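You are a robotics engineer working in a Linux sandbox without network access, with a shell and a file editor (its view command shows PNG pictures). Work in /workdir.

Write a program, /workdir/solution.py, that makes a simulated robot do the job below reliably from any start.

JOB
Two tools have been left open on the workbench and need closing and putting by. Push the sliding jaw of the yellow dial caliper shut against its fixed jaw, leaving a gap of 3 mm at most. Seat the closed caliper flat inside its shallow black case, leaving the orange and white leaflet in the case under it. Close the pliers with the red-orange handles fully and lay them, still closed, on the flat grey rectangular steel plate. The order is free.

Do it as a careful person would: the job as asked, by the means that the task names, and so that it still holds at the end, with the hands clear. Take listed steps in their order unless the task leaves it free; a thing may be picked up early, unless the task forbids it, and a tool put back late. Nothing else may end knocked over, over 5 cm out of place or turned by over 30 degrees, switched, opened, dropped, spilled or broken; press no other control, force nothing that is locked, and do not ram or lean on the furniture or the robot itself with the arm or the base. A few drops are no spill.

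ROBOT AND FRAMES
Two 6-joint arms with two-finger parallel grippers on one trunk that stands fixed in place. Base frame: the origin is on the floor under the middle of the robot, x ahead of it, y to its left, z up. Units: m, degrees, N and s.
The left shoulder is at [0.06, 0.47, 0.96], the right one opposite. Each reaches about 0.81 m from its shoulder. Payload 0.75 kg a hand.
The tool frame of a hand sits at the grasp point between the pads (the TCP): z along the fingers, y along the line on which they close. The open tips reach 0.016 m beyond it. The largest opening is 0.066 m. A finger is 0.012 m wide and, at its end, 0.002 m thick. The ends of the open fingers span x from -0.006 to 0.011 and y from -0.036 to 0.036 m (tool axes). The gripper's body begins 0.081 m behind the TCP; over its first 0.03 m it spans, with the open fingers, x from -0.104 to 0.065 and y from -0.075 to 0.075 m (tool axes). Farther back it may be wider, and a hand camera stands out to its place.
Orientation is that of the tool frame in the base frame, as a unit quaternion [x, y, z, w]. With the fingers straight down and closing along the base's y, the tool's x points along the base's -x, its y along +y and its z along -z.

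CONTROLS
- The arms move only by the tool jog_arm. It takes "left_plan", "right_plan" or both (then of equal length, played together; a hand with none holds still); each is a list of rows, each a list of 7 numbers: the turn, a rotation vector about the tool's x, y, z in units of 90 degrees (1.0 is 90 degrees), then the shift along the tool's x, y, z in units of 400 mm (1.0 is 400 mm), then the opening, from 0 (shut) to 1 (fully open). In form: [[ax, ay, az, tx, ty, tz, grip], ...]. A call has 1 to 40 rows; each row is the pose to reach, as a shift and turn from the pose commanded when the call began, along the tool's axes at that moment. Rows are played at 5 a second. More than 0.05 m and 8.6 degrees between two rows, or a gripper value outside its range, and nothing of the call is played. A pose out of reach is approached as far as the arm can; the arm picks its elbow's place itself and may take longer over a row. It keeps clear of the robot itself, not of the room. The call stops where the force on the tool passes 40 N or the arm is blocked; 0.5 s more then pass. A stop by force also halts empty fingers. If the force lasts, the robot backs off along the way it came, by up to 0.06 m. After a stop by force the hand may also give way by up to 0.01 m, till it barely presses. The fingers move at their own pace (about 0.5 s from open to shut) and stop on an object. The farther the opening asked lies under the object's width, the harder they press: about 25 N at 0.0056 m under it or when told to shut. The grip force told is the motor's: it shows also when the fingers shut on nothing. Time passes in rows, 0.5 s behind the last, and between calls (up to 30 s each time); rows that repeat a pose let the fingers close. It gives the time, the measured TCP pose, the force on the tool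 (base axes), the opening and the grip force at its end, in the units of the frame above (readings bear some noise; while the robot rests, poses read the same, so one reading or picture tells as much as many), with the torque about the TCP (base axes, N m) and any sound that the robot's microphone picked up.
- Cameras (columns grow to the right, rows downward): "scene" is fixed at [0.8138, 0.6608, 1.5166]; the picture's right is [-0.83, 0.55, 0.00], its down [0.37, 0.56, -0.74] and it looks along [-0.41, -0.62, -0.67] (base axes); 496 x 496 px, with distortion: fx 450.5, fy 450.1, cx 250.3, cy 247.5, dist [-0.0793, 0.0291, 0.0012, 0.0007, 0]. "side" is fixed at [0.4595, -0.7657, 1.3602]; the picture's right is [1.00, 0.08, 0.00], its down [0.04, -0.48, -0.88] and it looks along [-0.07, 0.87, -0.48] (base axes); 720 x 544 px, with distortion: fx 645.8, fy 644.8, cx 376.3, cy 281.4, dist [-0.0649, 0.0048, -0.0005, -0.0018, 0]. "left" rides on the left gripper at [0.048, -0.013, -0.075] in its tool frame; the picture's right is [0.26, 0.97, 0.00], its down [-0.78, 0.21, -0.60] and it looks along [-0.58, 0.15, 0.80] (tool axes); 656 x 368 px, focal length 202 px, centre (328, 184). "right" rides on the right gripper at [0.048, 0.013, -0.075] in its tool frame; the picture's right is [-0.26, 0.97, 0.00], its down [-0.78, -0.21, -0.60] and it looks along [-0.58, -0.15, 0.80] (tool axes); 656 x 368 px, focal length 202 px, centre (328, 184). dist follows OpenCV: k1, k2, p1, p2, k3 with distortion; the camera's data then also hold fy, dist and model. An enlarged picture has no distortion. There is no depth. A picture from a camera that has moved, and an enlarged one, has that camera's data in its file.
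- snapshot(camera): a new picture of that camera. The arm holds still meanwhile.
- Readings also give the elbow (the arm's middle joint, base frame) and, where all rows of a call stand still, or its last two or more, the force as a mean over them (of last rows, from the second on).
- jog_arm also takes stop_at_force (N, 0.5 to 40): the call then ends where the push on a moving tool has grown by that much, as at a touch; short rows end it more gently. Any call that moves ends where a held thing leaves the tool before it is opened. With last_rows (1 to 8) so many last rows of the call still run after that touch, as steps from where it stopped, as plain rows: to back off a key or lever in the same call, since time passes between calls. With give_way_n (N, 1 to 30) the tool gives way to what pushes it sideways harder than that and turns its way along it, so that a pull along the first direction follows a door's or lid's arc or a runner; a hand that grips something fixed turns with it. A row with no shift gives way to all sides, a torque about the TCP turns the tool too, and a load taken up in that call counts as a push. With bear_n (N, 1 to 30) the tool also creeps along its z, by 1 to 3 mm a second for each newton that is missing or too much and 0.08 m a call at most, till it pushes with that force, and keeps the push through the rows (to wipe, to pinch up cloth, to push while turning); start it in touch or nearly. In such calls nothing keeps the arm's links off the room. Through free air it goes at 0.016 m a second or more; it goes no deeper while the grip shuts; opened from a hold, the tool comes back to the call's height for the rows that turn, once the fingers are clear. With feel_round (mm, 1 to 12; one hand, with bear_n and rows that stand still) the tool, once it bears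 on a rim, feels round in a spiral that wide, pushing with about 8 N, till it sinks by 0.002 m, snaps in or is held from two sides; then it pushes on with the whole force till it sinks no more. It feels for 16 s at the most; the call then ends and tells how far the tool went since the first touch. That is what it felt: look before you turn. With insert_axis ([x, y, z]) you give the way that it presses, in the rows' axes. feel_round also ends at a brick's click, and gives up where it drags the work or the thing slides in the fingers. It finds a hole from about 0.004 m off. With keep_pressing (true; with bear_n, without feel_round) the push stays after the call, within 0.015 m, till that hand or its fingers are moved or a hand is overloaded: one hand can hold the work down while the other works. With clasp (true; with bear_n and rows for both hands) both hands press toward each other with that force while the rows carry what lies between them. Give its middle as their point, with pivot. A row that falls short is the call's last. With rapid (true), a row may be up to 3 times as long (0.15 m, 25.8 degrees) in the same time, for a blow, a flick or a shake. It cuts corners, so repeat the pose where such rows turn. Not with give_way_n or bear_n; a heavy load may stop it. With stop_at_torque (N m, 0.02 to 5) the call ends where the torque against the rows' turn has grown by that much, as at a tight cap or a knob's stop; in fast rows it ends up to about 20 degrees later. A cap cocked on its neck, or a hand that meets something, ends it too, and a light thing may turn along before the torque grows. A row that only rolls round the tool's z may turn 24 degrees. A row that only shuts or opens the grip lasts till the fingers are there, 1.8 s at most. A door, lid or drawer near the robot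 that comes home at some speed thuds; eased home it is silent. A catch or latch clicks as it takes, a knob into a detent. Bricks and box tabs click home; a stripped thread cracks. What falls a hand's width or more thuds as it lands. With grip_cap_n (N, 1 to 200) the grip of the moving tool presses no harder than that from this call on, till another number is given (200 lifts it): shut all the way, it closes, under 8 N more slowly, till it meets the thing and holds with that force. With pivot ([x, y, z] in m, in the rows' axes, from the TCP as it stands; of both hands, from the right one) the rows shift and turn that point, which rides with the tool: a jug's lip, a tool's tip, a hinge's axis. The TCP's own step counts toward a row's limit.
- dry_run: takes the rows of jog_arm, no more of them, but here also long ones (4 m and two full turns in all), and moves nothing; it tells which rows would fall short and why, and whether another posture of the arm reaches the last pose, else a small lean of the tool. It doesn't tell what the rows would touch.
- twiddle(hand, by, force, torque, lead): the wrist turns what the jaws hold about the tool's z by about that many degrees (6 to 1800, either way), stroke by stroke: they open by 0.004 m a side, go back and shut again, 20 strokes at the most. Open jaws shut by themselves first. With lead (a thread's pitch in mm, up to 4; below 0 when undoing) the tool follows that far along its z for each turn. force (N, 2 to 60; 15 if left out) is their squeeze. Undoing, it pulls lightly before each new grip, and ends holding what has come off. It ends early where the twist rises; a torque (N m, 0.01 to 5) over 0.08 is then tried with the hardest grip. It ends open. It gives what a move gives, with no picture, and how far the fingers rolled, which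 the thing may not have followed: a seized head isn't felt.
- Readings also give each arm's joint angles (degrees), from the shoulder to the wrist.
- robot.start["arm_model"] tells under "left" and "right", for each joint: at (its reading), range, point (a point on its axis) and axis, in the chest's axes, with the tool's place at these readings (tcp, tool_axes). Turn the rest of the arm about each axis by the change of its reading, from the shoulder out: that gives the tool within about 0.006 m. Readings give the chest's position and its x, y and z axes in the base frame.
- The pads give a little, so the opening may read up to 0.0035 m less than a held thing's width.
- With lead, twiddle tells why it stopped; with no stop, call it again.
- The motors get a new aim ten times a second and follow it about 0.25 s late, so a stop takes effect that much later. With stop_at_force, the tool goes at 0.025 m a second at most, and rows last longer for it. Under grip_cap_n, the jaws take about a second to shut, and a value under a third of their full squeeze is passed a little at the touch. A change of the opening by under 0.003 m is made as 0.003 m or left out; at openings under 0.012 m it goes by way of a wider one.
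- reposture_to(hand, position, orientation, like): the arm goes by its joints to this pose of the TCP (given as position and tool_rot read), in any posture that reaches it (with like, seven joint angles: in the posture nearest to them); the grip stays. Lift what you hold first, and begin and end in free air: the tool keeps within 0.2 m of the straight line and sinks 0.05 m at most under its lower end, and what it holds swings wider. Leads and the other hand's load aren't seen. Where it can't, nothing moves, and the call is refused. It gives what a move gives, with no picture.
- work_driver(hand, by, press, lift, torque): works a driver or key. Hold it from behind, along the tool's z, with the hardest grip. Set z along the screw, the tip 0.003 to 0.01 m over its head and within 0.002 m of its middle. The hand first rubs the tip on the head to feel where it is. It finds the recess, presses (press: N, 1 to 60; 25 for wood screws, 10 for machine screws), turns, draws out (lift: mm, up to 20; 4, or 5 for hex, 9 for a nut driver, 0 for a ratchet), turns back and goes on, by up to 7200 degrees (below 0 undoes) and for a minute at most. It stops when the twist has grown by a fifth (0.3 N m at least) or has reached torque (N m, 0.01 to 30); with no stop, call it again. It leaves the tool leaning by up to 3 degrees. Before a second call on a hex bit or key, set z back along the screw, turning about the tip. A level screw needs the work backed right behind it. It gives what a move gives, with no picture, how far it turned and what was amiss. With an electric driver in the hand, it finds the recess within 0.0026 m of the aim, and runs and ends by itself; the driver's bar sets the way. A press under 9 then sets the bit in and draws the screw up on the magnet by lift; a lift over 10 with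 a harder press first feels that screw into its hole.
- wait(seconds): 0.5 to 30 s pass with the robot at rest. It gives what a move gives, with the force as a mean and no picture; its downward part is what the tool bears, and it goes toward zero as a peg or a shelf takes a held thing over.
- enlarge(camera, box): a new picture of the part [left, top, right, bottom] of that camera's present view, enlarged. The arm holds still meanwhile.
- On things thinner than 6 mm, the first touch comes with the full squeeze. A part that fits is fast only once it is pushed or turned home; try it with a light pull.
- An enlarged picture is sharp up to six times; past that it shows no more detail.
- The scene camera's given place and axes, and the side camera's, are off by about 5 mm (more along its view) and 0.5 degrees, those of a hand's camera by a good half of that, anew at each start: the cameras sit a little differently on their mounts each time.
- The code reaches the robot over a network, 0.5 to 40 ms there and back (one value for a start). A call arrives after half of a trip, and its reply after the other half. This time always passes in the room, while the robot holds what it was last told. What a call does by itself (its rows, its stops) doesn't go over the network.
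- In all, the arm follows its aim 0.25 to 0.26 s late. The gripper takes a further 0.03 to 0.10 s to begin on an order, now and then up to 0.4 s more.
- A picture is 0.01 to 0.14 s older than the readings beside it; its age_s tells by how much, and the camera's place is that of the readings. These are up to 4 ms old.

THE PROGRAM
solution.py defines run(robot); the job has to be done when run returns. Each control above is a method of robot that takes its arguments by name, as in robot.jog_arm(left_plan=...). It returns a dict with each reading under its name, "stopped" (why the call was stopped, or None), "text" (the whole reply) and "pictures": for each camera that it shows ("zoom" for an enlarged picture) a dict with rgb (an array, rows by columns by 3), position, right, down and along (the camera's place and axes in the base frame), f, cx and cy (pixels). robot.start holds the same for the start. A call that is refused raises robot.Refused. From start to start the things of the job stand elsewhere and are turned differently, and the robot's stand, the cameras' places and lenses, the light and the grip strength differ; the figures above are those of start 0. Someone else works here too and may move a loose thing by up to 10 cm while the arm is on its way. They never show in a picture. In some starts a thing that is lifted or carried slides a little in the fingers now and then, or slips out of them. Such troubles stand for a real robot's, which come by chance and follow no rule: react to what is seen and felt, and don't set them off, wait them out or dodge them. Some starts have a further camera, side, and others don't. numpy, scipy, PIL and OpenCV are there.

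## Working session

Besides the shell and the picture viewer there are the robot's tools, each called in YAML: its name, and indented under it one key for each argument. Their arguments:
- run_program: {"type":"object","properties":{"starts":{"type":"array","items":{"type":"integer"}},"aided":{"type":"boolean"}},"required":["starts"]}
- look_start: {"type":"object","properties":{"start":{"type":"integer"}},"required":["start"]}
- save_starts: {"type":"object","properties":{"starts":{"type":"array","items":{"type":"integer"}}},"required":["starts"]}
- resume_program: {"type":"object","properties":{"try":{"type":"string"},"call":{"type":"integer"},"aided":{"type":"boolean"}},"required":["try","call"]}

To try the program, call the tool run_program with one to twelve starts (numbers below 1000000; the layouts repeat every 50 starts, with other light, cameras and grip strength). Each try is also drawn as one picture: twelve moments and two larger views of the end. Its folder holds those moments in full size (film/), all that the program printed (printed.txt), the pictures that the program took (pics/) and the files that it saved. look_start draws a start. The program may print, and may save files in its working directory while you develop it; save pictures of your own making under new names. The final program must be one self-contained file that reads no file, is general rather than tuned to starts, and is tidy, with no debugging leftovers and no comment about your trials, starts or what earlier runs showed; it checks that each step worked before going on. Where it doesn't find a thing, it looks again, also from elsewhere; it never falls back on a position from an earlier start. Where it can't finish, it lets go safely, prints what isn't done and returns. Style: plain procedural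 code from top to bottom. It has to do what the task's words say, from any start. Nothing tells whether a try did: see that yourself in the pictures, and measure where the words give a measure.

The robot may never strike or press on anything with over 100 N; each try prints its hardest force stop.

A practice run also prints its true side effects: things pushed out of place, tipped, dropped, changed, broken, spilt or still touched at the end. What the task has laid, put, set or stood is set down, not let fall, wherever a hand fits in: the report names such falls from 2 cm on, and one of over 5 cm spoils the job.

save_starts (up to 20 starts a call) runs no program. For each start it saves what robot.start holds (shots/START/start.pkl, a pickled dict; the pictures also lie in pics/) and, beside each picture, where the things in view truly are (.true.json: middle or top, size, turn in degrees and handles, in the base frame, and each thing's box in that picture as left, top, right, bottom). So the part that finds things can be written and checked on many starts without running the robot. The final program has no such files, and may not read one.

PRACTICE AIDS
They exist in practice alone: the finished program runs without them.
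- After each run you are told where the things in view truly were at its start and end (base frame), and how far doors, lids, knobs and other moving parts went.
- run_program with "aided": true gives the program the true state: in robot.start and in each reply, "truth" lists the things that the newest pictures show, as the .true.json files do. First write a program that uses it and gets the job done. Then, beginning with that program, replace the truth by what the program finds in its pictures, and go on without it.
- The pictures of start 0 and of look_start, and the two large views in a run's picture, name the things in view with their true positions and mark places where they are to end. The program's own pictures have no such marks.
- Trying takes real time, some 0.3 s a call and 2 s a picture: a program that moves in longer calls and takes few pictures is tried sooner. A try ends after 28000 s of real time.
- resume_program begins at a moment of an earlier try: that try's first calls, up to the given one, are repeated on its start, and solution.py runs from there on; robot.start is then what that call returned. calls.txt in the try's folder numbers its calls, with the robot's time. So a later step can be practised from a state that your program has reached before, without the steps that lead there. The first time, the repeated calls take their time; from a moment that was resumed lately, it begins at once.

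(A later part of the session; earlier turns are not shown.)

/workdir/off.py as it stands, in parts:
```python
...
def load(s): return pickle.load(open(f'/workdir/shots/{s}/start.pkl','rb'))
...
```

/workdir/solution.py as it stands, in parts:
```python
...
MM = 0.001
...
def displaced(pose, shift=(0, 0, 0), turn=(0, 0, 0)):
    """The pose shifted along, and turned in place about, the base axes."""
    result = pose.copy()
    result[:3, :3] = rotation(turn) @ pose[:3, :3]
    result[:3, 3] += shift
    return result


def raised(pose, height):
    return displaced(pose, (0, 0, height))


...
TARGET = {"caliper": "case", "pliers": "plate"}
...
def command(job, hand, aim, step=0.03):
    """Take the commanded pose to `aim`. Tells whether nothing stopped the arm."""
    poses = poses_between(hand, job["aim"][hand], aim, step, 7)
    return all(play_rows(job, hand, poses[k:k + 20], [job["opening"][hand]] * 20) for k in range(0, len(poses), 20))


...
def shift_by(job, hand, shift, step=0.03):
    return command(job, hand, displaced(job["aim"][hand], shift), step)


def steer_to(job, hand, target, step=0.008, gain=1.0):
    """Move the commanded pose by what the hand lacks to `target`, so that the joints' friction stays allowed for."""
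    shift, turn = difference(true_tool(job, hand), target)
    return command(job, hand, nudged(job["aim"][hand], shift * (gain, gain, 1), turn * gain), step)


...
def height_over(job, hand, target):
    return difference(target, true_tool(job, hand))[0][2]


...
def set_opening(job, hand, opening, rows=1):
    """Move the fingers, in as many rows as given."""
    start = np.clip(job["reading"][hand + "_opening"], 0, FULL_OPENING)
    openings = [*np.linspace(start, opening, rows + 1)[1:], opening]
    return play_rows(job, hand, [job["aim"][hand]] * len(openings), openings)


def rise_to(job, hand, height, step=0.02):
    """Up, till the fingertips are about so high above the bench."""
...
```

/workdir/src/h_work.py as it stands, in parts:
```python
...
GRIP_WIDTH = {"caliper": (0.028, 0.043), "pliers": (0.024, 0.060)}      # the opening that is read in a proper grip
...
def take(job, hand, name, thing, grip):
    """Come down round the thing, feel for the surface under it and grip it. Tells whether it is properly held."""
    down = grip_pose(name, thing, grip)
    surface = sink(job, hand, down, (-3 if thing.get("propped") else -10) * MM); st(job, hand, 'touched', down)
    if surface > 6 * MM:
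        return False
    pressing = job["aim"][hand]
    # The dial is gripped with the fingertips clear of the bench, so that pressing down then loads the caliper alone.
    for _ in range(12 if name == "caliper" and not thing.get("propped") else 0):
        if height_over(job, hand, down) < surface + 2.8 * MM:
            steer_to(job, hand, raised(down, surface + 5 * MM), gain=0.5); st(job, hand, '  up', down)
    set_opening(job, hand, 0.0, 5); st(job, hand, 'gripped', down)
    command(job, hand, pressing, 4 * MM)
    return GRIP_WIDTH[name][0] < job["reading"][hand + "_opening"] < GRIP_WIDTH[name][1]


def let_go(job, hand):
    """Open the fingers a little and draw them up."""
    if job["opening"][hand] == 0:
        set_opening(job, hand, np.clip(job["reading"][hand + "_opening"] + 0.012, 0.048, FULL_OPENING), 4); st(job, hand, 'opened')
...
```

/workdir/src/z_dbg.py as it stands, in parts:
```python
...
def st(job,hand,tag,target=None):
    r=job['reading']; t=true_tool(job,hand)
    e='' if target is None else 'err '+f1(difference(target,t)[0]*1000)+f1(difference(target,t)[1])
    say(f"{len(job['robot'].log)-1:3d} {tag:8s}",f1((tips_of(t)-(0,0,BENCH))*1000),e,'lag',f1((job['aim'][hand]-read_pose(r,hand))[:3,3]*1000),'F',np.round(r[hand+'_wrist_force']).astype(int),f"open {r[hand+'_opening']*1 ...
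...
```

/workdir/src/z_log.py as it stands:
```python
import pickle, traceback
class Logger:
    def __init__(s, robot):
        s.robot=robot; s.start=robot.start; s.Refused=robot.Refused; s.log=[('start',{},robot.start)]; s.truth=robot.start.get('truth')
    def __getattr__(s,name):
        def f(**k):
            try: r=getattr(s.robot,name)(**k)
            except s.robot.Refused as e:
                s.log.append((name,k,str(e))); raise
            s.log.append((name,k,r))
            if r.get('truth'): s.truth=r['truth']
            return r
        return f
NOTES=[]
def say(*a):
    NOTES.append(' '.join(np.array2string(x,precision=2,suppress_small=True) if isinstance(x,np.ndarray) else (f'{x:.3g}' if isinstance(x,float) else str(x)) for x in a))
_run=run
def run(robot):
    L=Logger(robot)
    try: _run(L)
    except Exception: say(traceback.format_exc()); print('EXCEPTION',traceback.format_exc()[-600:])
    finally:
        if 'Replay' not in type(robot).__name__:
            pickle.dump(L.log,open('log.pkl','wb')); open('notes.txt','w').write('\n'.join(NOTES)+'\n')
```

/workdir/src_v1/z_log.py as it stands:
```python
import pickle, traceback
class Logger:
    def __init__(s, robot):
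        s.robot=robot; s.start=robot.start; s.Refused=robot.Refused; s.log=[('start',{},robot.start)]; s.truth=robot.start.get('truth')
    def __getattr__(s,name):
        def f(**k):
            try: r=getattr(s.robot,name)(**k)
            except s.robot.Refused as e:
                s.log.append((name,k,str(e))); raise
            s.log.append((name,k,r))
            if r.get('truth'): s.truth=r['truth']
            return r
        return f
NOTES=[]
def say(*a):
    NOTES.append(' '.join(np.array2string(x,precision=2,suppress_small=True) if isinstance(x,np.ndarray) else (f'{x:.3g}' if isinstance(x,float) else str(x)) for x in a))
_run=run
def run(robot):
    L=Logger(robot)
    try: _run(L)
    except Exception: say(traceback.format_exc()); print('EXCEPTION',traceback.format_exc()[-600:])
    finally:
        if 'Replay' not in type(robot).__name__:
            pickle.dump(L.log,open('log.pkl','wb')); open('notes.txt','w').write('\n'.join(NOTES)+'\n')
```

```bash
cd /workdir && for r in 014_start18 014_start86 012_start17; do echo == $r; grep -B3 -A8 "NOT LAID" runs/$r/notes.txt | grep -v "   cand" | cut -c1-150; done; cat > t_slip.py <<'E'
import sys,pickle,numpy as np
for run in sys.argv[1:]:
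    L=pickle.load(open(run+'/log.pkl','rb'))
    for i,(n,a,r) in enumerate(L):
        if isinstance(r,dict) and r.get('stopped') and 'left the tool' in r['stopped']:
            print(run,i,len(a.get('right_plan',a.get('left_plan'))),r['right_position'],r['right_opening'],r['text'][-300:].replace('\n',' | '))
E
python t_slip.py runs/014_start18 runs/014_start86 runs/012_start17 | cut -c1-420
```

```text
== 014_start18
close caliper [331.5 -218.4 -0.0][-71.4 0.0 -0.0] gap -0.1 share 0.98 len 0.45
        truth [0.334, -0.218, 0.864] -71 0 -0
 68 lifted   [316.3 -153.1 71.1]  lag [1.2 1.9 13.0] F [ 0 -2 -9] open 0.0 q [ 88 -10  82 127] 
NOT LAID False None
 69 opened   [316.6 -152.5 72.4]  lag [0.9 1.3 11.7] F [ 3  3 -6] open 48.1 q [ 88 -10  82 127] 
 70 relaxed  [316.7 -152.4 74.9]  lag [-0.1 0.0 9.2] F [ 8 11 -2] open 48.1 q [ 87 -10  82 127] 
 71 risen    [315.0 -154.7 98.7]  lag [1.5 2.3 13.2] F [  0  -1 -10] open 48.1 q [ 85 -10  87 127] 
== 014_start86
close caliper [345.0 -28.1 -0.0][-103.1 -0.0 -0.0] gap 0.1 share 0.99 len 0.22
        truth [0.346, -0.028, 0.863] -103 0 -0
 69 lifted   [372.0 34.2 82.5]  lag [0.9 1.0 1.5] F [-12 -18  -8] open 0.0 q [ 42   6  82 -19] 
NOT LAID False None
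 70 opened   [371.6 34.4 85.2]  lag [1.3 0.9 -1.2] F [4 6 3] open 48.0 q [ 41   6  82 -19] 
 71 relaxed  [371.6 34.4 85.2]  lag [0.0 0.0 0.0] F [4 7 3] open 48.0 q [ 41   6  82 -19] 
 72 risen    [371.4 34.4 127.5]  lag [0.3 0.2 -5.3] F [-17 -26 -10] open 48.0 q [ 30   6  91 -18] 
== 012_start17
        truth [0.378, -0.034, 0.863] -107 0 -0
 71 relaxed  [408.0 29.8 4.1]  lag [-0.8 -1.4 -17.4] F [-17 -22   6] open 36.9 q [ 52   5  64 -16] 
 73 lifted   [404.9 25.5 90.9]  lag [0.4 0.7 -7.0] F [-20 -26  -8] open 0.0 q [ 34   4  83 -15] 
NOT LAID False None
 74 opened   [405.3 25.6 91.1]  lag [0.0 0.6 -7.2] F [-14 -19  -4] open 47.9 q [ 33   4  83 -15] 
 75 risen    [397.7 15.1 117.1]  lag [0.1 1.0 11.3] F [ -6  -9 -10] open 47.9 q [ 29   4  90 -14] 
find case [538.6 -122.5 -0.0][89.6 0.0 -0.0] gap 0.0 share 0.89 len 0.58
runs/014_start18 67 10 [0.3197, -0.1466, 0.9229] 0.0 t_elbow: [0.1471, -0.341, 1.2231] | right joints allow a turn about the tool's z of: [40.0, -300.0] | chest position: [0.0, 0.0, 0.9599] | chest axes: [[1.0, 0.0, 0.0], [0.0, 1.0, 0.0], [0.0, 0.0, 1.0]] | stopped in row 8 (right hand): the held thing left the tool; the commanded pose is now the measured one
runs/014_start86 68 10 [0.3736, 0.0365, 0.9388] 0.0 elbow: [0.2, -0.2592, 1.1319] | right joints allow a turn about the tool's z of: [190.0, -150.0] | chest position: [-0.0002, -0.0, 0.96] | chest axes: [[1.0, 0.0, 0.0], [0.0, 1.0, 0.0], [0.0, 0.0, 1.0]] | stopped in row 9 (right hand): the held thing left the tool; the commanded pose is now the measured one
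runs/012_start17 72 10 [0.4065, 0.0364, 0.9235] 0.0 elbow: [0.2131, -0.258, 1.1178] | right joints allow a turn about the tool's z of: [190.0, -160.0] | chest position: [0.0001, 0.0, 0.96] | chest axes: [[1.0, 0.0, 0.0], [0.0, 1.0, 0.0], [0.0, 0.0, 1.0]] | stopped in row 7 (right hand): the held thing left the tool; the commanded pose is now the measured one
```

```bash
cd /workdir && python - <<'E'
p='src/h_work.py'; s=open(p).read()
a=s.index('    pressing = job["aim"][hand]'); b=s.index('    return GRIP_WIDTH[name][0] <')
s=s[:a]+'''    pressing = job["aim"][hand]
    shift_by(job, hand, (0, 0, 5 * MM))
    # The dial is gripped with the fingertips clear of the bench, so that pressing down then loads the caliper alone.
    by_dial = name == "caliper" and not thing.get("propped")
    for _ in range(12):
        if by_dial and height_over(job, hand, down) < surface + 2.8 * MM:
            steer_to(job, hand, raised(down, surface + 5 * MM), gain=0.5); st(job, hand, '  up', down)
    if not set_opening(job, hand, 0.0, 5):
        set_opening(job, hand, 0.0, 5)
    st(job, hand, 'gripped', down)
    if by_dial:
        command(job, hand, pressing, 4 * MM)
'''+s[b:]
open(p,'w').write(s)
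E
cat > src/x_inject.txt <<'E'

# ---- dev-only fault injection
_put_by, _carry_over, _likeliest = put_by, carry_over, likeliest
DONE=set()
def put_by(job, name):
    if ('t',name) not in DONE:
        DONE.add(('t',name)); t=job['seen'][TARGET[name]]
        d=(-0.03,-0.075,0) if name=='caliper' else (-0.04,0.07,0)
        job['seen'][TARGET[name]]=dict(t,pose=displaced(t['pose'],d,(0,0,12))); say('INJECT target',name)
    _put_by(job,name)
def carry_over(job,hand,load,target):
    if load['name']=='pliers' and 'drop' not in DONE:
        DONE.add('drop'); rise_to(job,hand,0.055,0.01); say('INJECT drop')
        set_opening(job,hand,0.06,1); set_opening(job,hand,0.0,1); DONE.discard(('t','pliers'))
    _carry_over(job,hand,load,target)
def likeliest(job,views,name):
    if ('l',name) not in DONE:
        DONE.add(('l',name)); say('INJECT not found',name); return None
    return _likeliest(job,views,name)
_run0=run
def run(robot):
    DONE.clear(); _run0(robot)
E
cat src/[a-w]_*.py src/x_inject.txt src/z_dbg.py src/z_log.py > solution.py; python -c "import ast;ast.parse(open('solution.py').read())"
```

```text
(no output)
```

run_program:
  starts: [21,24,25,20]
  aided: true

```text
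start 21: the program ran to its end; ended at 283 s after 261 calls; force stops 0; side effects: none; picture: runs/015_start21/film.png
truly, at the start (base frame, m): caliper slide middle [0.413, -0.16, 0.866], slid to 0.06 (shut 0.0, open 0.135); dial caliper middle [0.399, -0.172, 0.863], turned -91.0 degrees; caliper case top [0.494, -0.219, 0.864], turned -90.0 degrees; pliers handle middle [0.399, 0.223, 0.866], turned to 30.0 degrees (shut 0.0, open 32.0); pliers middle [0.391, 0.187, 0.866], turned -10.0 degrees; steel plate middle [0.701, 0.237, 0.863], turned 91.0 degrees; big nut middle [0.46, 0.385, 0.864], turned -90.0 degrees; big nut middle [0.35, 0.38, 0.864], turned -50.0 degrees; big nut middle [0.442, 0.405, 0.864], turned -70.0 degrees; wire brush middle [0.556, 0.17, 0.88], turned -88.0 degrees; instruction leaflet middle [0.502, -0.186, 0.864], its own corners [[0.54, -0.249, 0.864], [0.54, -0.123, 0.864], [0.464, -0.123, 0.864], [0.464, -0.249, 0.865]], 100% lying open; caliper case middle [0.494, -0.219, 0.865], turned -90.0 degrees; long bolt middle [0.391, 0.431, 0.865], turned 20.0 degrees; long bolt middle [0.498, 0.418, 0.865], turned -98.0 degrees; long bolt middle [0.447, 0.468, 0.865], turned -138.0 degrees; long bolt middle [0.532, 0.448, 0.865], turned -76.0 degrees
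truly, at the end (base frame, m): caliper slide middle [0.502, -0.145, 0.87], slid to -0.0 (shut 0.0, open 0.135); dial caliper middle [0.489, -0.217, 0.868], turned -90.0 degrees; caliper case top [0.493, -0.219, 0.864], turned -90.0 degrees; pliers handle middle [0.682, 0.255, 0.872], turned to 0.0 degrees (shut 0.0, open 32.0); pliers middle [0.674, 0.24, 0.872], turned -59.0 degrees; steel plate middle [0.701, 0.237, 0.863], turned 91.0 degrees; big nut middle [0.35, 0.38, 0.864], turned -50.0 degrees; long bolt middle [0.391, 0.431, 0.865], turned 20.0 degrees; caliper case middle [0.493, -0.219, 0.865], turned -90.0 degrees; instruction leaflet middle [0.5, -0.186, 0.864], its own corners [[0.539, -0.249, 0.864], [0.537, -0.122, 0.864], [0.461, -0.124, 0.864], [0.463, -0.25, 0.865]], 100% lying open; big nut middle [0.442, 0.405, 0.864], turned -70.0 degrees; big nut middle [0.46, 0.385, 0.864], turned -90.0 degrees; vice screw bar middle [0.21, 0.6, 0.906], turned to 0.0 degrees (shut 0.0, open 200.0); vice jaw middle [0.285, 0.6, 0.93], slid to 0.0 (shut 0.0, open 0.08); long bolt middle [0.447, 0.468, 0.865], turned -138.0 degrees; wire brush middle [0.556, 0.17, 0.88], turned -88.0 degrees
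truly, parts that move: caliper slide slides from 0 (shut) to 135 (open) mm: 60 at the start, -0 to 60 on the way, -0 at the end; pliers handle turns from 0 (shut) to 32 (open) degrees: 30 at the start, -0 to 30 on the way, 0 at the end; started nail slides from 0 (shut) to 24 (open) mm: 0 at the start, 0 to 0 on the way, 0 at the end; started screw turns from 0 (shut) to 1656 (open) degrees: 0 at the start, 0 to 0 on the way, 0 at the end; vice screw bar turns from 0 (shut) to 200 (open) degrees: 0 at the start, 0 to 0 on the way, 0 at the end; vice jaw slides from 0 (shut) to 80 (open) mm: 0 at the start, 0 to 0 on the way, 0 at the end; dial needle turns from 0 (shut) to 360 (open) degrees: 2160 at the start, -0 to 2160 on the way, -0 at the end; bracket bolt turns from 0 (shut) to 200 (open) degrees: 0 at the start, 0 to 0 on the way, 0 at the end
Done: the caliper lies shut in its case and the pliers lie shut on the plate.

start 24: the program ran to its end; ended at 323 s after 294 calls; force stops 0; side effects: none; picture: runs/015_start24/film.png
truly, at the start (base frame, m): caliper slide middle [0.334, -0.184, 0.866], slid to 0.06 (shut 0.0, open 0.135); dial caliper middle [0.318, -0.193, 0.863], turned -101.0 degrees; caliper case top [0.494, -0.169, 0.864], turned -90.0 degrees; pliers handle middle [0.429, 0.195, 0.866], turned to 30.0 degrees (shut 0.0, open 32.0); pliers middle [0.401, 0.169, 0.866], turned -44.0 degrees; steel plate middle [0.692, 0.28, 0.863], turned -109.0 degrees; big nut middle [0.35, 0.43, 0.864], turned -50.0 degrees; wire brush middle [0.556, 0.22, 0.88], turned -88.0 degrees; big nut middle [0.46, 0.435, 0.864], turned -90.0 degrees; big nut middle [0.442, 0.455, 0.864], turned -70.0 degrees; long bolt middle [0.392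, 0.481, 0.865], turned 20.0 degrees; instruction leaflet middle [0.502, -0.136, 0.864], its own corners [[0.54, -0.2, 0.864], [0.54, -0.073, 0.864], [0.464, -0.073, 0.864], [0.464, -0.2, 0.865]], 100% lying open; caliper case middle [0.494, -0.169, 0.865], turned -90.0 degrees; long bolt middle [0.498, 0.468, 0.865], turned -98.0 degrees; long bolt middle [0.447, 0.518, 0.865], turned -138.0 degrees; long bolt middle [0.532, 0.498, 0.865], turned -76.0 degrees
truly, at the end (base frame, m): caliper slide middle [0.487, -0.248, 0.87], slid to 0.0003 (shut 0.0, open 0.135); dial caliper middle [0.499, -0.176, 0.867], turned 91.0 degrees; caliper case top [0.494, -0.171, 0.864], turned -90.0 degrees; pliers handle middle [0.665, 0.298, 0.872], turned to 0.0 degrees (shut 0.0, open 32.0); pliers middle [0.653, 0.286, 0.872], turned -79.0 degrees; steel plate middle [0.692, 0.28, 0.863], turned -109.0 degrees; big nut middle [0.35, 0.43, 0.864], turned -50.0 degrees; caliper case middle [0.494, -0.171, 0.865], turned -90.0 degrees; long bolt middle [0.392, 0.481, 0.865], turned 20.0 degrees; instruction leaflet middle [0.503, -0.138, 0.864], its own corners [[0.541, -0.201, 0.864], [0.541, -0.075, 0.864], [0.465, -0.075, 0.864], [0.465, -0.201, 0.865]], 100% lying open; big nut middle [0.442, 0.455, 0.864], turned -70.0 degrees; big nut middle [0.46, 0.435, 0.864], turned -90.0 degrees; wire brush middle [0.556, 0.22, 0.88], turned -88.0 degrees
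truly, parts that move: caliper slide slides from 0 (shut) to 135 (open) mm: 60 at the start, -0 to 60 on the way, 0.3 at the end; pliers handle turns from 0 (shut) to 32 (open) degrees: 30 at the start, -0 to 30 on the way, 0 at the end; bracket bolt turns from 0 (shut) to 200 (open) degrees: 0 at the start, 0 to 0 on the way, 0 at the end; started nail slides from 0 (shut) to 24 (open) mm: 0 at the start, 0 to 0 on the way, 0 at the end; dial needle turns from 0 (shut) to 360 (open) degrees: 2160 at the start, -0 to 2160 on the way, 10.6 at the end; ultrasonic bath timer knob turns from 0 (shut) to 270 (open) degrees: 0 at the start, 0 to 0 on the way, 0 at the end; ultrasonic bath power button slides from 0 (shut) to 2 (open) mm: -0 at the start, -0 to -0 on the way, -0 at the end; started screw turns from 0 (shut) to 1656 (open) degrees: 0 at the start, 0 to 0 on the way, 0 at the end
Done: the caliper lies shut in its case and the pliers lie shut on the plate.

start 25: the program ran to its end; ended at 365 s after 343 calls; force stops 0; side effects: none; picture: runs/015_start25/film.png
truly, at the start (base frame, m): caliper slide middle [0.37, -0.07, 0.866], slid to 0.06 (shut 0.0, open 0.135); dial caliper middle [0.36, -0.084, 0.863], turned -76.0 degrees; caliper case top [0.494, -0.119, 0.864], turned -90.0 degrees; pliers handle middle [0.419, 0.214, 0.866], turned to 30.0 degrees (shut 0.0, open 32.0); pliers middle [0.424, 0.252, 0.866], turned 176.0 degrees; steel plate middle [0.673, 0.356, 0.863], turned 179.0 degrees; instruction leaflet middle [0.502, -0.086, 0.864], its own corners [[0.54, -0.15, 0.864], [0.54, -0.023, 0.864], [0.464, -0.023, 0.864], [0.464, -0.15, 0.865]], 100% lying open; caliper case middle [0.494, -0.119, 0.865],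 turned -90.0 degrees; wire brush middle [0.556, 0.27, 0.88], turned -88.0 degrees; hammer middle [0.598, -0.09, 0.876], turned -93.0 degrees; big nut middle [0.35, 0.48, 0.864], turned -50.0 degrees; bracket bolt middle [0.657, 0.152, 0.882], turned to 0.0 degrees (shut 0.0, open 200.0); big nut middle [0.46, 0.485, 0.864], turned -90.0 degrees; big nut middle [0.442, 0.505, 0.864], turned -70.0 degrees; long bolt middle [0.392, 0.531, 0.865], turned 20.0 degrees; started nail middle [0.71, -0.02, 0.911], slid to 0.0 (shut 0.0, open 0.024)
truly, at the end (base frame, m): caliper slide middle [0.504, -0.047, 0.87], slid to 0.0 (shut 0.0, open 0.135); dial caliper middle [0.491, -0.119, 0.868], turned -90.0 degrees; caliper case top [0.494, -0.119, 0.864], turned -90.0 degrees; pliers handle middle [0.685, 0.345, 0.872], turned to 0.0 degrees (shut 0.0, open 32.0); pliers middle [0.678, 0.361, 0.872], turned 170.0 degrees; steel plate middle [0.673, 0.356, 0.863], turned 179.0 degrees; big nut middle [0.35, 0.48, 0.864], turned -50.0 degrees; caliper case middle [0.494, -0.119, 0.865], turned -90.0 degrees; instruction leaflet middle [0.502, -0.086, 0.865], its own corners [[0.54, -0.149, 0.864], [0.539, -0.023, 0.864], [0.463, -0.024, 0.864], [0.465, -0.15, 0.866]], 100% lying open; wire brush middle [0.556, 0.27, 0.88], turned -88.0 degrees; long bolt middle [0.392, 0.531, 0.865], turned 20.0 degrees
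truly, parts that move: caliper slide slides from 0 (shut) to 135 (open) mm: 60 at the start, -0 to 60 on the way, 0 at the end; pliers handle turns from 0 (shut) to 32 (open) degrees: 30 at the start, -0 to 30 on the way, 0 at the end; bracket bolt turns from 0 (shut) to 200 (open) degrees: 0 at the start, 0 to 0 on the way, 0 at the end; started nail slides from 0 (shut) to 24 (open) mm: 0 at the start, 0 to 0 on the way, 0 at the end; dial needle turns from 0 (shut) to 360 (open) degrees: 2160 at the start, -0 to 2160 on the way, 0 at the end; ultrasonic bath power button slides from 0 (shut) to 2 (open) mm: -0 at the start, -0 to -0 on the way, -0 at the end; ultrasonic bath timer knob turns from 0 (shut) to 270 (open) degrees: 0 at the start, 0 to 0 on the way, 0 at the end; started screw turns from 0 (shut) to 1656 (open) degrees: 0 at the start, 0 to 0 on the way, 0 at the end
Done: the caliper lies shut in its case and the pliers lie shut on the plate.

start 20: the program ran to its end; ended at 283 s after 261 calls; force stops 0; side effects: none; picture: runs/015_start20/film.png
truly, at the start (base frame, m): caliper slide middle [0.312, -0.089, 0.866], slid to 0.06 (shut 0.0, open 0.135); dial caliper middle [0.295, -0.091, 0.863], turned -126.0 degrees; caliper case top [0.444, -0.119, 0.864], turned -90.0 degrees; pliers handle middle [0.393, 0.338, 0.866], turned to 30.0 degrees (shut 0.0, open 32.0); pliers middle [0.362, 0.317, 0.866], turned -53.0 degrees; steel plate middle [0.655, 0.319, 0.863], turned -98.0 degrees; instruction leaflet middle [0.452, -0.086, 0.864], its own corners [[0.49, -0.149, 0.864], [0.49, -0.023, 0.864], [0.414, -0.023, 0.864], [0.414, -0.15, 0.865]], 100% lying open; caliper case middle [0.444, -0.119, 0.865],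 turned -90.0 degrees; wire brush middle [0.506, 0.27, 0.88], turned -88.0 degrees; big nut middle [0.3, 0.48, 0.864], turned -50.0 degrees; big nut middle [0.41, 0.485, 0.864], turned -90.0 degrees; hammer middle [0.548, -0.09, 0.876], turned -93.0 degrees; big nut middle [0.392, 0.505, 0.864], turned -70.0 degrees; long bolt middle [0.342, 0.531, 0.865], turned 20.0 degrees; bracket bolt middle [0.607, 0.152, 0.882], turned to 0.0 degrees (shut 0.0, open 200.0); long bolt middle [0.448, 0.518, 0.865], turned -98.0 degrees
truly, at the end (base frame, m): caliper slide middle [0.452, -0.041, 0.87], slid to 0.0 (shut 0.0, open 0.135); dial caliper middle [0.44, -0.113, 0.868], turned -89.0 degrees; caliper case top [0.443, -0.119, 0.864], turned -90.0 degrees; pliers handle middle [0.658, 0.332, 0.872], turned to 0.0 degrees (shut 0.0, open 32.0); pliers middle [0.648, 0.318, 0.872], turned -67.0 degrees; steel plate middle [0.655, 0.319, 0.863], turned -98.0 degrees; caliper case middle [0.443, -0.119, 0.865], turned -90.0 degrees; big nut middle [0.3, 0.48, 0.864], turned -50.0 degrees; instruction leaflet middle [0.449, -0.086, 0.864], its own corners [[0.488, -0.149, 0.864], [0.487, -0.023, 0.864], [0.411, -0.023, 0.864], [0.412, -0.149, 0.865]], 100% lying open; wire brush middle [0.506, 0.27, 0.88], turned -88.0 degrees; long bolt middle [0.342, 0.531, 0.865], turned 20.0 degrees; hammer middle [0.548, -0.09, 0.876], turned -93.0 degrees; big nut middle [0.41, 0.485, 0.864], turned -90.0 degrees; big nut middle [0.392, 0.505, 0.864], turned -70.0 degrees
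truly, parts that move: caliper slide slides from 0 (shut) to 135 (open) mm: 60 at the start, -0 to 60 on the way, 0 at the end; pliers handle turns from 0 (shut) to 32 (open) degrees: 30 at the start, -0 to 30 on the way, 0 at the end; bracket bolt turns from 0 (shut) to 200 (open) degrees: 0 at the start, 0 to 0 on the way, 0 at the end; started nail slides from 0 (shut) to 24 (open) mm: 0 at the start, 0 to 0 on the way, 0 at the end; started screw turns from 0 (shut) to 1656 (open) degrees: 0 at the start, 0 to 0 on the way, 0 at the end; dial needle turns from 0 (shut) to 360 (open) degrees: 2160 at the start, -0 to 2160 on the way, 0.5 at the end; ultrasonic bath timer knob turns from 0 (shut) to 270 (open) degrees: 0 at the start, 0 to 0 on the way, 0 at the end; ultrasonic bath power button slides from 0 (shut) to 2 (open) mm: -0 at the start, -0 to -0 on the way, -0 at the end
Done: the caliper lies shut in its case and the pliers lie shut on the plate.
```

```bash
cd /workdir && python rs.py 015 | cut -c1-260; for r in 015_start24; do grep -v "  sink\|  up\|   cand\| carry \|hover\|opened\|risen\|relaxed" runs/$r/notes.txt | cut -c1-120 | sed -n '3,200p' | grep -v "^held\|^close" | awk '/INJECT|^plan|^find|^target|^else|^state|NOT|overhang/{print; p=1; next} /truth/{if(p)print; p=0; next}{p=0}' | head -70; done
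```

```text
015_start20 262 plans ['0.1 right (180, 10)', '0.19 left (0, 15)', '0.191 left (0, 15)'] doubt 0 else 2 notlaid 1 grips ['36.4', '34.7', '34.7'] tilt 3 over ['-4.65', '-4.19'] moved []
015_start21 262 plans ['0.03 right (180, 10)', '0.579 left (0, 24)', '0.599 left (0, 24)'] doubt 0 else 2 notlaid 1 grips ['36.7', '36.7', '35.5'] tilt 4 over ['-5.85', '15.8'] moved []
  stop stopped in row 10 (right hand): the held thing left the tool; the commanded pose is now the measured one
015_start24 295 plans ['0.05 right (180, 10)', '0.344 right (180, 10)', '0.63 left (0, 21)', '0.631 left (0, 21)'] doubt 0 else 1 notlaid 2 grips ['36.4', '36.4', '34.8', '34.8'] tilt 5 over ['-4.88', '29.1'] moved []
015_start25 344 plans ['0.105 right (180, 15)', '0.19 left (180, 18)', '0.188 left (180, 18)', '0.585 left (180, 27)'] doubt 0 else 2 notlaid 2 grips ['36.5', '41.6', '35.3', '35.5', '35.7'] tilt 4 over ['-4.78', '-0.158'] moved []
INJECT not found case
find case [491.2 -169.8 0.0][90.4 -0.0 -0.0] gap 0.0 share 0.76 len 1.40
        truth [0.494, -0.169, 0.865] -90 0 
INJECT not found caliper
find caliper [316.4 -195.4 0.0][-100.4 -0.0 0.0] gap 60.1 share 0.97 len 1.55
        truth [0.318, -0.193, 0.863] -101 0 0.06
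state caliper 159 0.0601 the caliper: not shut
INJECT target caliper
plan 0.05 right (180, 10) [458.2 -245.5 4.5][-77.6 0.0 0.0] gap 0.0 share 0.00 len 0.00
        truth [0.318, -0.193, 0.863] -101 0 0.06
NOT LAID False stopped in row 10 (right hand): the held thing left the tool; the commanded pose is now the measured one
find case [494.2 -169.9 -0.0][90.9 0.0 0.0] gap 0.0 share 0.68 len 0.65
        truth [0.494, -0.169, 0.865] -90 0 
find caliper [284.2 -172.2 -0.0][-102.2 -0.0 0.0] gap 0.1 share 0.88 len 0.61
        truth [0.287, -0.17, 0.863] -103 0 0.0001
state caliper 185 8.33e-05 the caliper: not set down on the case
plan 0.344 right (180, 10) [497.2 -169.9 4.5][90.9 0.0 0.0] gap 0.0 share 0.00 len 0.00
        truth [0.287, -0.17, 0.863] -103 0 0.0001
target [493.5 -170.1 -0.0][91.7 0.0 0.0] gap 0.0 share 0.53 len 0.61
        truth [0.494, -0.169, 0.865] -90 0 
target [493.5 -170.0 -0.0][91.9 0.0 0.0] gap 0.0 share 0.55 len 0.61
        truth [0.494, -0.169, 0.865] -90 0 
overhang -4.88
find case [495.4 -170.8 0.0][90.3 0.0 0.0] gap 0.0 share 0.64 len 0.65
        truth [0.494, -0.171, 0.865] -90 0 
find caliper [496.8 -175.9 4.5][91.4 -0.0 0.0] gap 0.2 share 0.84 len 0.59
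        truth [0.499, -0.176, 0.867] 91 0 0.0003
state caliper 0.48 0.000167 None
INJECT not found plate
find plate [685.0 279.9 -0.0][71.2 0.0 -0.0] gap 0.0 share 0.92 len 0.99
        truth [0.692, 0.28, 0.863] -109 0 
INJECT not found pliers
find pliers [429.2 142.8 0.0][-58.1 0.0 -0.0] gap 29.7 share 0.95 len 1.03
        truth [0.434, 0.146, 0.866] -44 0 30
state pliers 254 29.7 the pliers: not shut
INJECT target pliers
plan 0.63 left (0, 21) [660.8 313.1 6.0][-66.8 -0.0 0.0] gap 0.0 share 0.00 len 0.00
        truth [0.434, 0.146, 0.866] -44 0 30
INJECT drop
NOT LAID False None
find case [495.4 -170.9 0.0][90.3 0.0 0.0] gap 0.0 share 0.67 len 0.64
        truth [0.494, -0.171, 0.865] -90 0 
find caliper [496.8 -176.0 4.5][91.4 -0.0 0.0] gap 0.2 share 0.84 len 0.60
        truth [0.499, -0.176, 0.867] 91 0 0.0003
state caliper 0.355 0.000167 None
find plate [685.4 280.1 -0.0][71.2 0.0 -0.0] gap 0.0 share 0.87 len 0.48
        truth [0.692, 0.28, 0.863] -109 0 
find pliers [387.5 128.1 0.0][-60.2 0.0 0.0] gap 0.2 share 0.92 len 0.49
        truth [0.392, 0.131, 0.866] -61 0 0
state pliers 273 0.177 the pliers: not set down on the plate
INJECT target pliers
plan 0.631 left (0, 21) [661.2 313.4 6.0][-66.8 -0.0 0.0] gap 0.0 share 0.00 len 0.00
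        truth [0.392, 0.131, 0.866] -61 0 0
target [642.0 349.5 -0.0][84.6 0.0 -0.0] gap 0.0 share 0.06 len 0.67
        truth [0.692, 0.28, 0.863] -109 0 
elsewhere [687.2 279.1 -0.0][71.1 0.0 -0.0] gap 0.0 share 0.86 len 1.09
target [687.8 279.1 -0.0][71.1 0.0 -0.0] gap 0.0 share 0.73 len 0.73
        truth [0.692, 0.28, 0.863] -109 0 
target [687.8 278.5 -0.0][70.9 0.0 -0.0] gap 0.0 share 0.75 len 0.64
        truth [0.692, 0.28, 0.863] -109 0 
overhang 29.1
        truth [0.666, 0.248, 0.872] -79 0 0
find case [496.7 -173.1 -0.0][90.2 0.0 0.0] gap 0.0 share 0.67 len 0.64
        truth [0.494, -0.171, 0.865] -90 0 
find caliper [497.6 -177.7 3.1][90.5 -1.1 3.5] gap 0.2 share 0.91 len 0.60 PROPPED
        truth [0.499, -0.176, 0.867] 91 0 0.0003
state caliper -1.79 0.000167 None
find plate [688.1 278.3 -0.0][71.2 0.0 -0.0] gap 0.0 share 0.81 len 0.48
        truth [0.692, 0.28, 0.863] -109 0 
find pliers [662.0 246.1 6.0][-78.8 0.0 0.0] gap 0.2 share 0.88 len 0.49
```

```bash
cd /workdir && grep -v "  sink\|  up\|hover\|opened\|risen\|relaxed" runs/015_start25/notes.txt | cut -c1-140 | awk '/INJECT target pliers/{n++} n>=2' | head -48
```

```text
INJECT target pliers
plan 0.188 left (180, 18) [597.5 435.7 6.0][165.9 -0.0 0.0] gap 0.0 share 0.00 len 0.00
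close pliers [372.0 252.2 -0.0][167.3 -0.0 -0.0] gap 0.3 share 0.90 len 0.61
        truth [0.369, 0.251, 0.866] 168 0 0
close pliers [370.2 252.8 0.0][167.1 0.0 -0.0] gap 0.3 share 0.88 len 0.52
        truth [0.369, 0.251, 0.866] 168 0 0
224 touched  [416.1 242.2 2.2] err [-0.5 0.0 0.7][-0.1 -0.1 -0.0] lag [-1.1 3.4 -11.1] F [-1 -1 17] open 65.9 q [113 -10  40  32] 
226 gripped  [415.7 240.9 2.5] err [-0.9 -1.3 1.0][0.0 -0.1 -0.0] lag [-0.7 4.7 -6.4] F [-6  2  6] open 35.5 q [113 -10  40  32] 
close pliers [369.8 251.6 0.0][167.8 0.0 -0.0] gap 0.3 share 0.88 len 0.38
        truth [0.369, 0.25, 0.867] 168 0 -0
230 lifted   [413.3 248.0 71.5]  lag [1.7 -0.5 16.1] F [  0  -1 -12] open 35.3 q [105  -8  57  28] 
held pliers [367.8 257.5 70.9][167.6 -0.8 -1.5] gap 0.1 share 0.92 len 0.41
        truth [0.367, 0.255, 0.938] 168 2 -0
234 carry    [458.4 282.6 87.5] err [-1.3 -0.0 15.2][-0.7 -1.2 0.2] lag [3.3 -0.3 0.3] F [-14   6  -3] open 35.3 q [100  -5  57  18] 
235 carry    [504.7 316.9 73.2] err [-0.8 -1.0 1.0][0.1 -0.3 -0.1] lag [4.2 0.9 -0.5] F [-15   4  -4] open 34.9 q [95 -3 56  9] 
236 carry    [552.2 353.4 71.2] err [0.8 0.1 -0.9][-0.0 -0.0 0.3] lag [3.5 1.0 0.4] F [-17   3  -4] open 34.9 q [86  0 59  1] 
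237 carry    [598.1 387.6 70.0] err [0.8 -1.0 -2.1][0.2 0.2 0.2] lag [2.8 2.2 2.6] F [-19   2  -5] open 34.9 q [74  2 63 -6] 
238 carry    [643.5 425.1 71.3] err [0.4 1.1 -0.7][-0.2 0.3 0.3] lag [2.7 1.2 3.3] F [-24   0  -6] open 34.9 q [ 58   5  69 -11] 
held pliers [598.1 436.4 67.0][165.8 4.2 0.2] gap -36.4 share 0.93 len 0.39
        truth [0.597, 0.436, 0.933] 166 4 -0
target [638.5 430.3 -0.0][13.7 0.0 0.0] gap 0.0 share 0.08 len 0.44
        truth [0.673, 0.356, 0.863] 179 0 
   cand plate 0.494 [721.8 -411.7 0.0][27.2 0.0 -0.0] gap 0.0 share 0.21 len 0.49
   cand plate 0.493 [705.6 -375.9 -0.0][18.5 -0.0 -0.0] gap 0.0 share 0.21 len 0.48
   cand plate 0.49 [709.0 -373.9 0.0][171.6 0.0 0.0] gap 0.0 share 0.27 len 0.49
   cand plate 0.48 [701.3 -374.5 0.0][33.1 0.0 -0.0] gap 0.0 share 0.27 len 0.48
   cand plate 0.5 [634.5 426.6 0.0][-0.3 -0.0 0.0] gap 0.0 share 0.14 len 0.53
elsewhere [710.3 -373.5 -0.0][172.2 0.0 -0.0] gap 0.0 share 0.20 len 0.48
NOT LAID True None
244 lifted   [644.5 424.7 72.0]  lag [1.8 1.4 2.8] F [-24   0  -5] open 34.9 q [ 58   5  69 -11] 
held pliers [598.1 436.5 67.3][165.8 4.2 0.2] gap -6.9 share 0.92 len 0.39
        truth [0.597, 0.436, 0.933] 166 4 -0
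248 carry    [600.6 388.8 52.0] err [1.8 0.7 -20.2][0.0 2.2 -0.7] lag [-1.4 0.6 22.7] F [25 -3 -2] open 34.9 q [73  4 63 -7] 
249 carry    [552.2 351.4 75.4] err [-0.8 -0.1 3.2][0.3 -0.5 -0.0] lag [-0.8 0.6 19.5] F [20 -4 -1] open 34.7 q [86  0 57  1] 
250 carry    [506.9 313.7 75.0] err [-0.4 -1.1 2.8][0.1 -0.5 -0.2] lag [-0.5 1.7 16.6] F [18 -6 -2] open 34.7 q [95 -2 54  8] 
251 carry    [461.5 279.7 75.0] err [0.0 1.5 3.0][-0.2 -0.1 0.1] lag [-0.7 -0.0 13.5] F [16 -7 -2] open 34.7 q [102  -4  53  18] 
252 carry    [415.2 240.5 74.9] err [-0.6 -1.0 2.9][-0.1 -0.5 -0.4] lag [-0.1 0.7 10.5] F [14 -9 -5] open 34.7 q [107  -8  53  29] 
   cand case 0.745 [494.4 -117.4 -0.0][89.5 -0.0 -0.0] gap 0.0 share 0.93 len 1.10
   cand case 0.481 [494.8 -76.9 -0.0][89.4 0.0 -0.0] gap 0.0 share 0.60 len 1.20
   cand case 0.342 [571.5 -191.3 -0.0][1.6 0.0 0.0] gap 0.0 share 0.39 len 1.02
   cand case 0.309 [494.4 -117.4 -0.0][89.5 -0.0 -0.0] gap 0.0 share 0.93 len 1.10
   cand case 0.5 [494.4 -117.4 -0.0][89.5 -0.0 -0.0] gap 0.0 share 0.93 len 1.10
find case [494.2 -117.3 -0.0][89.3 0.0 -0.0] gap 0.0 share 0.99 len 0.62
        truth [0.494, -0.119, 0.865] -90 0 
   cand caliper 0.881 [491.2 -118.5 4.5][-89.1 -0.0 -0.0] gap 0.1 share 0.92 len 1.05
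   cand caliper 0.619 [527.8 -192.5 4.5][91.4 -0.0 0.0] gap 2.6 share 0.57 len 0.74
   cand caliper 0.607 [491.1 -98.8 4.5][-89.2 -0.0 -0.0] gap 20.1 share 0.65 len 1.24
   cand caliper 0.486 [529.6 -235.5 4.5][91.8 -0.0 0.0] gap 46.0 share 0.42 len 0.72
```

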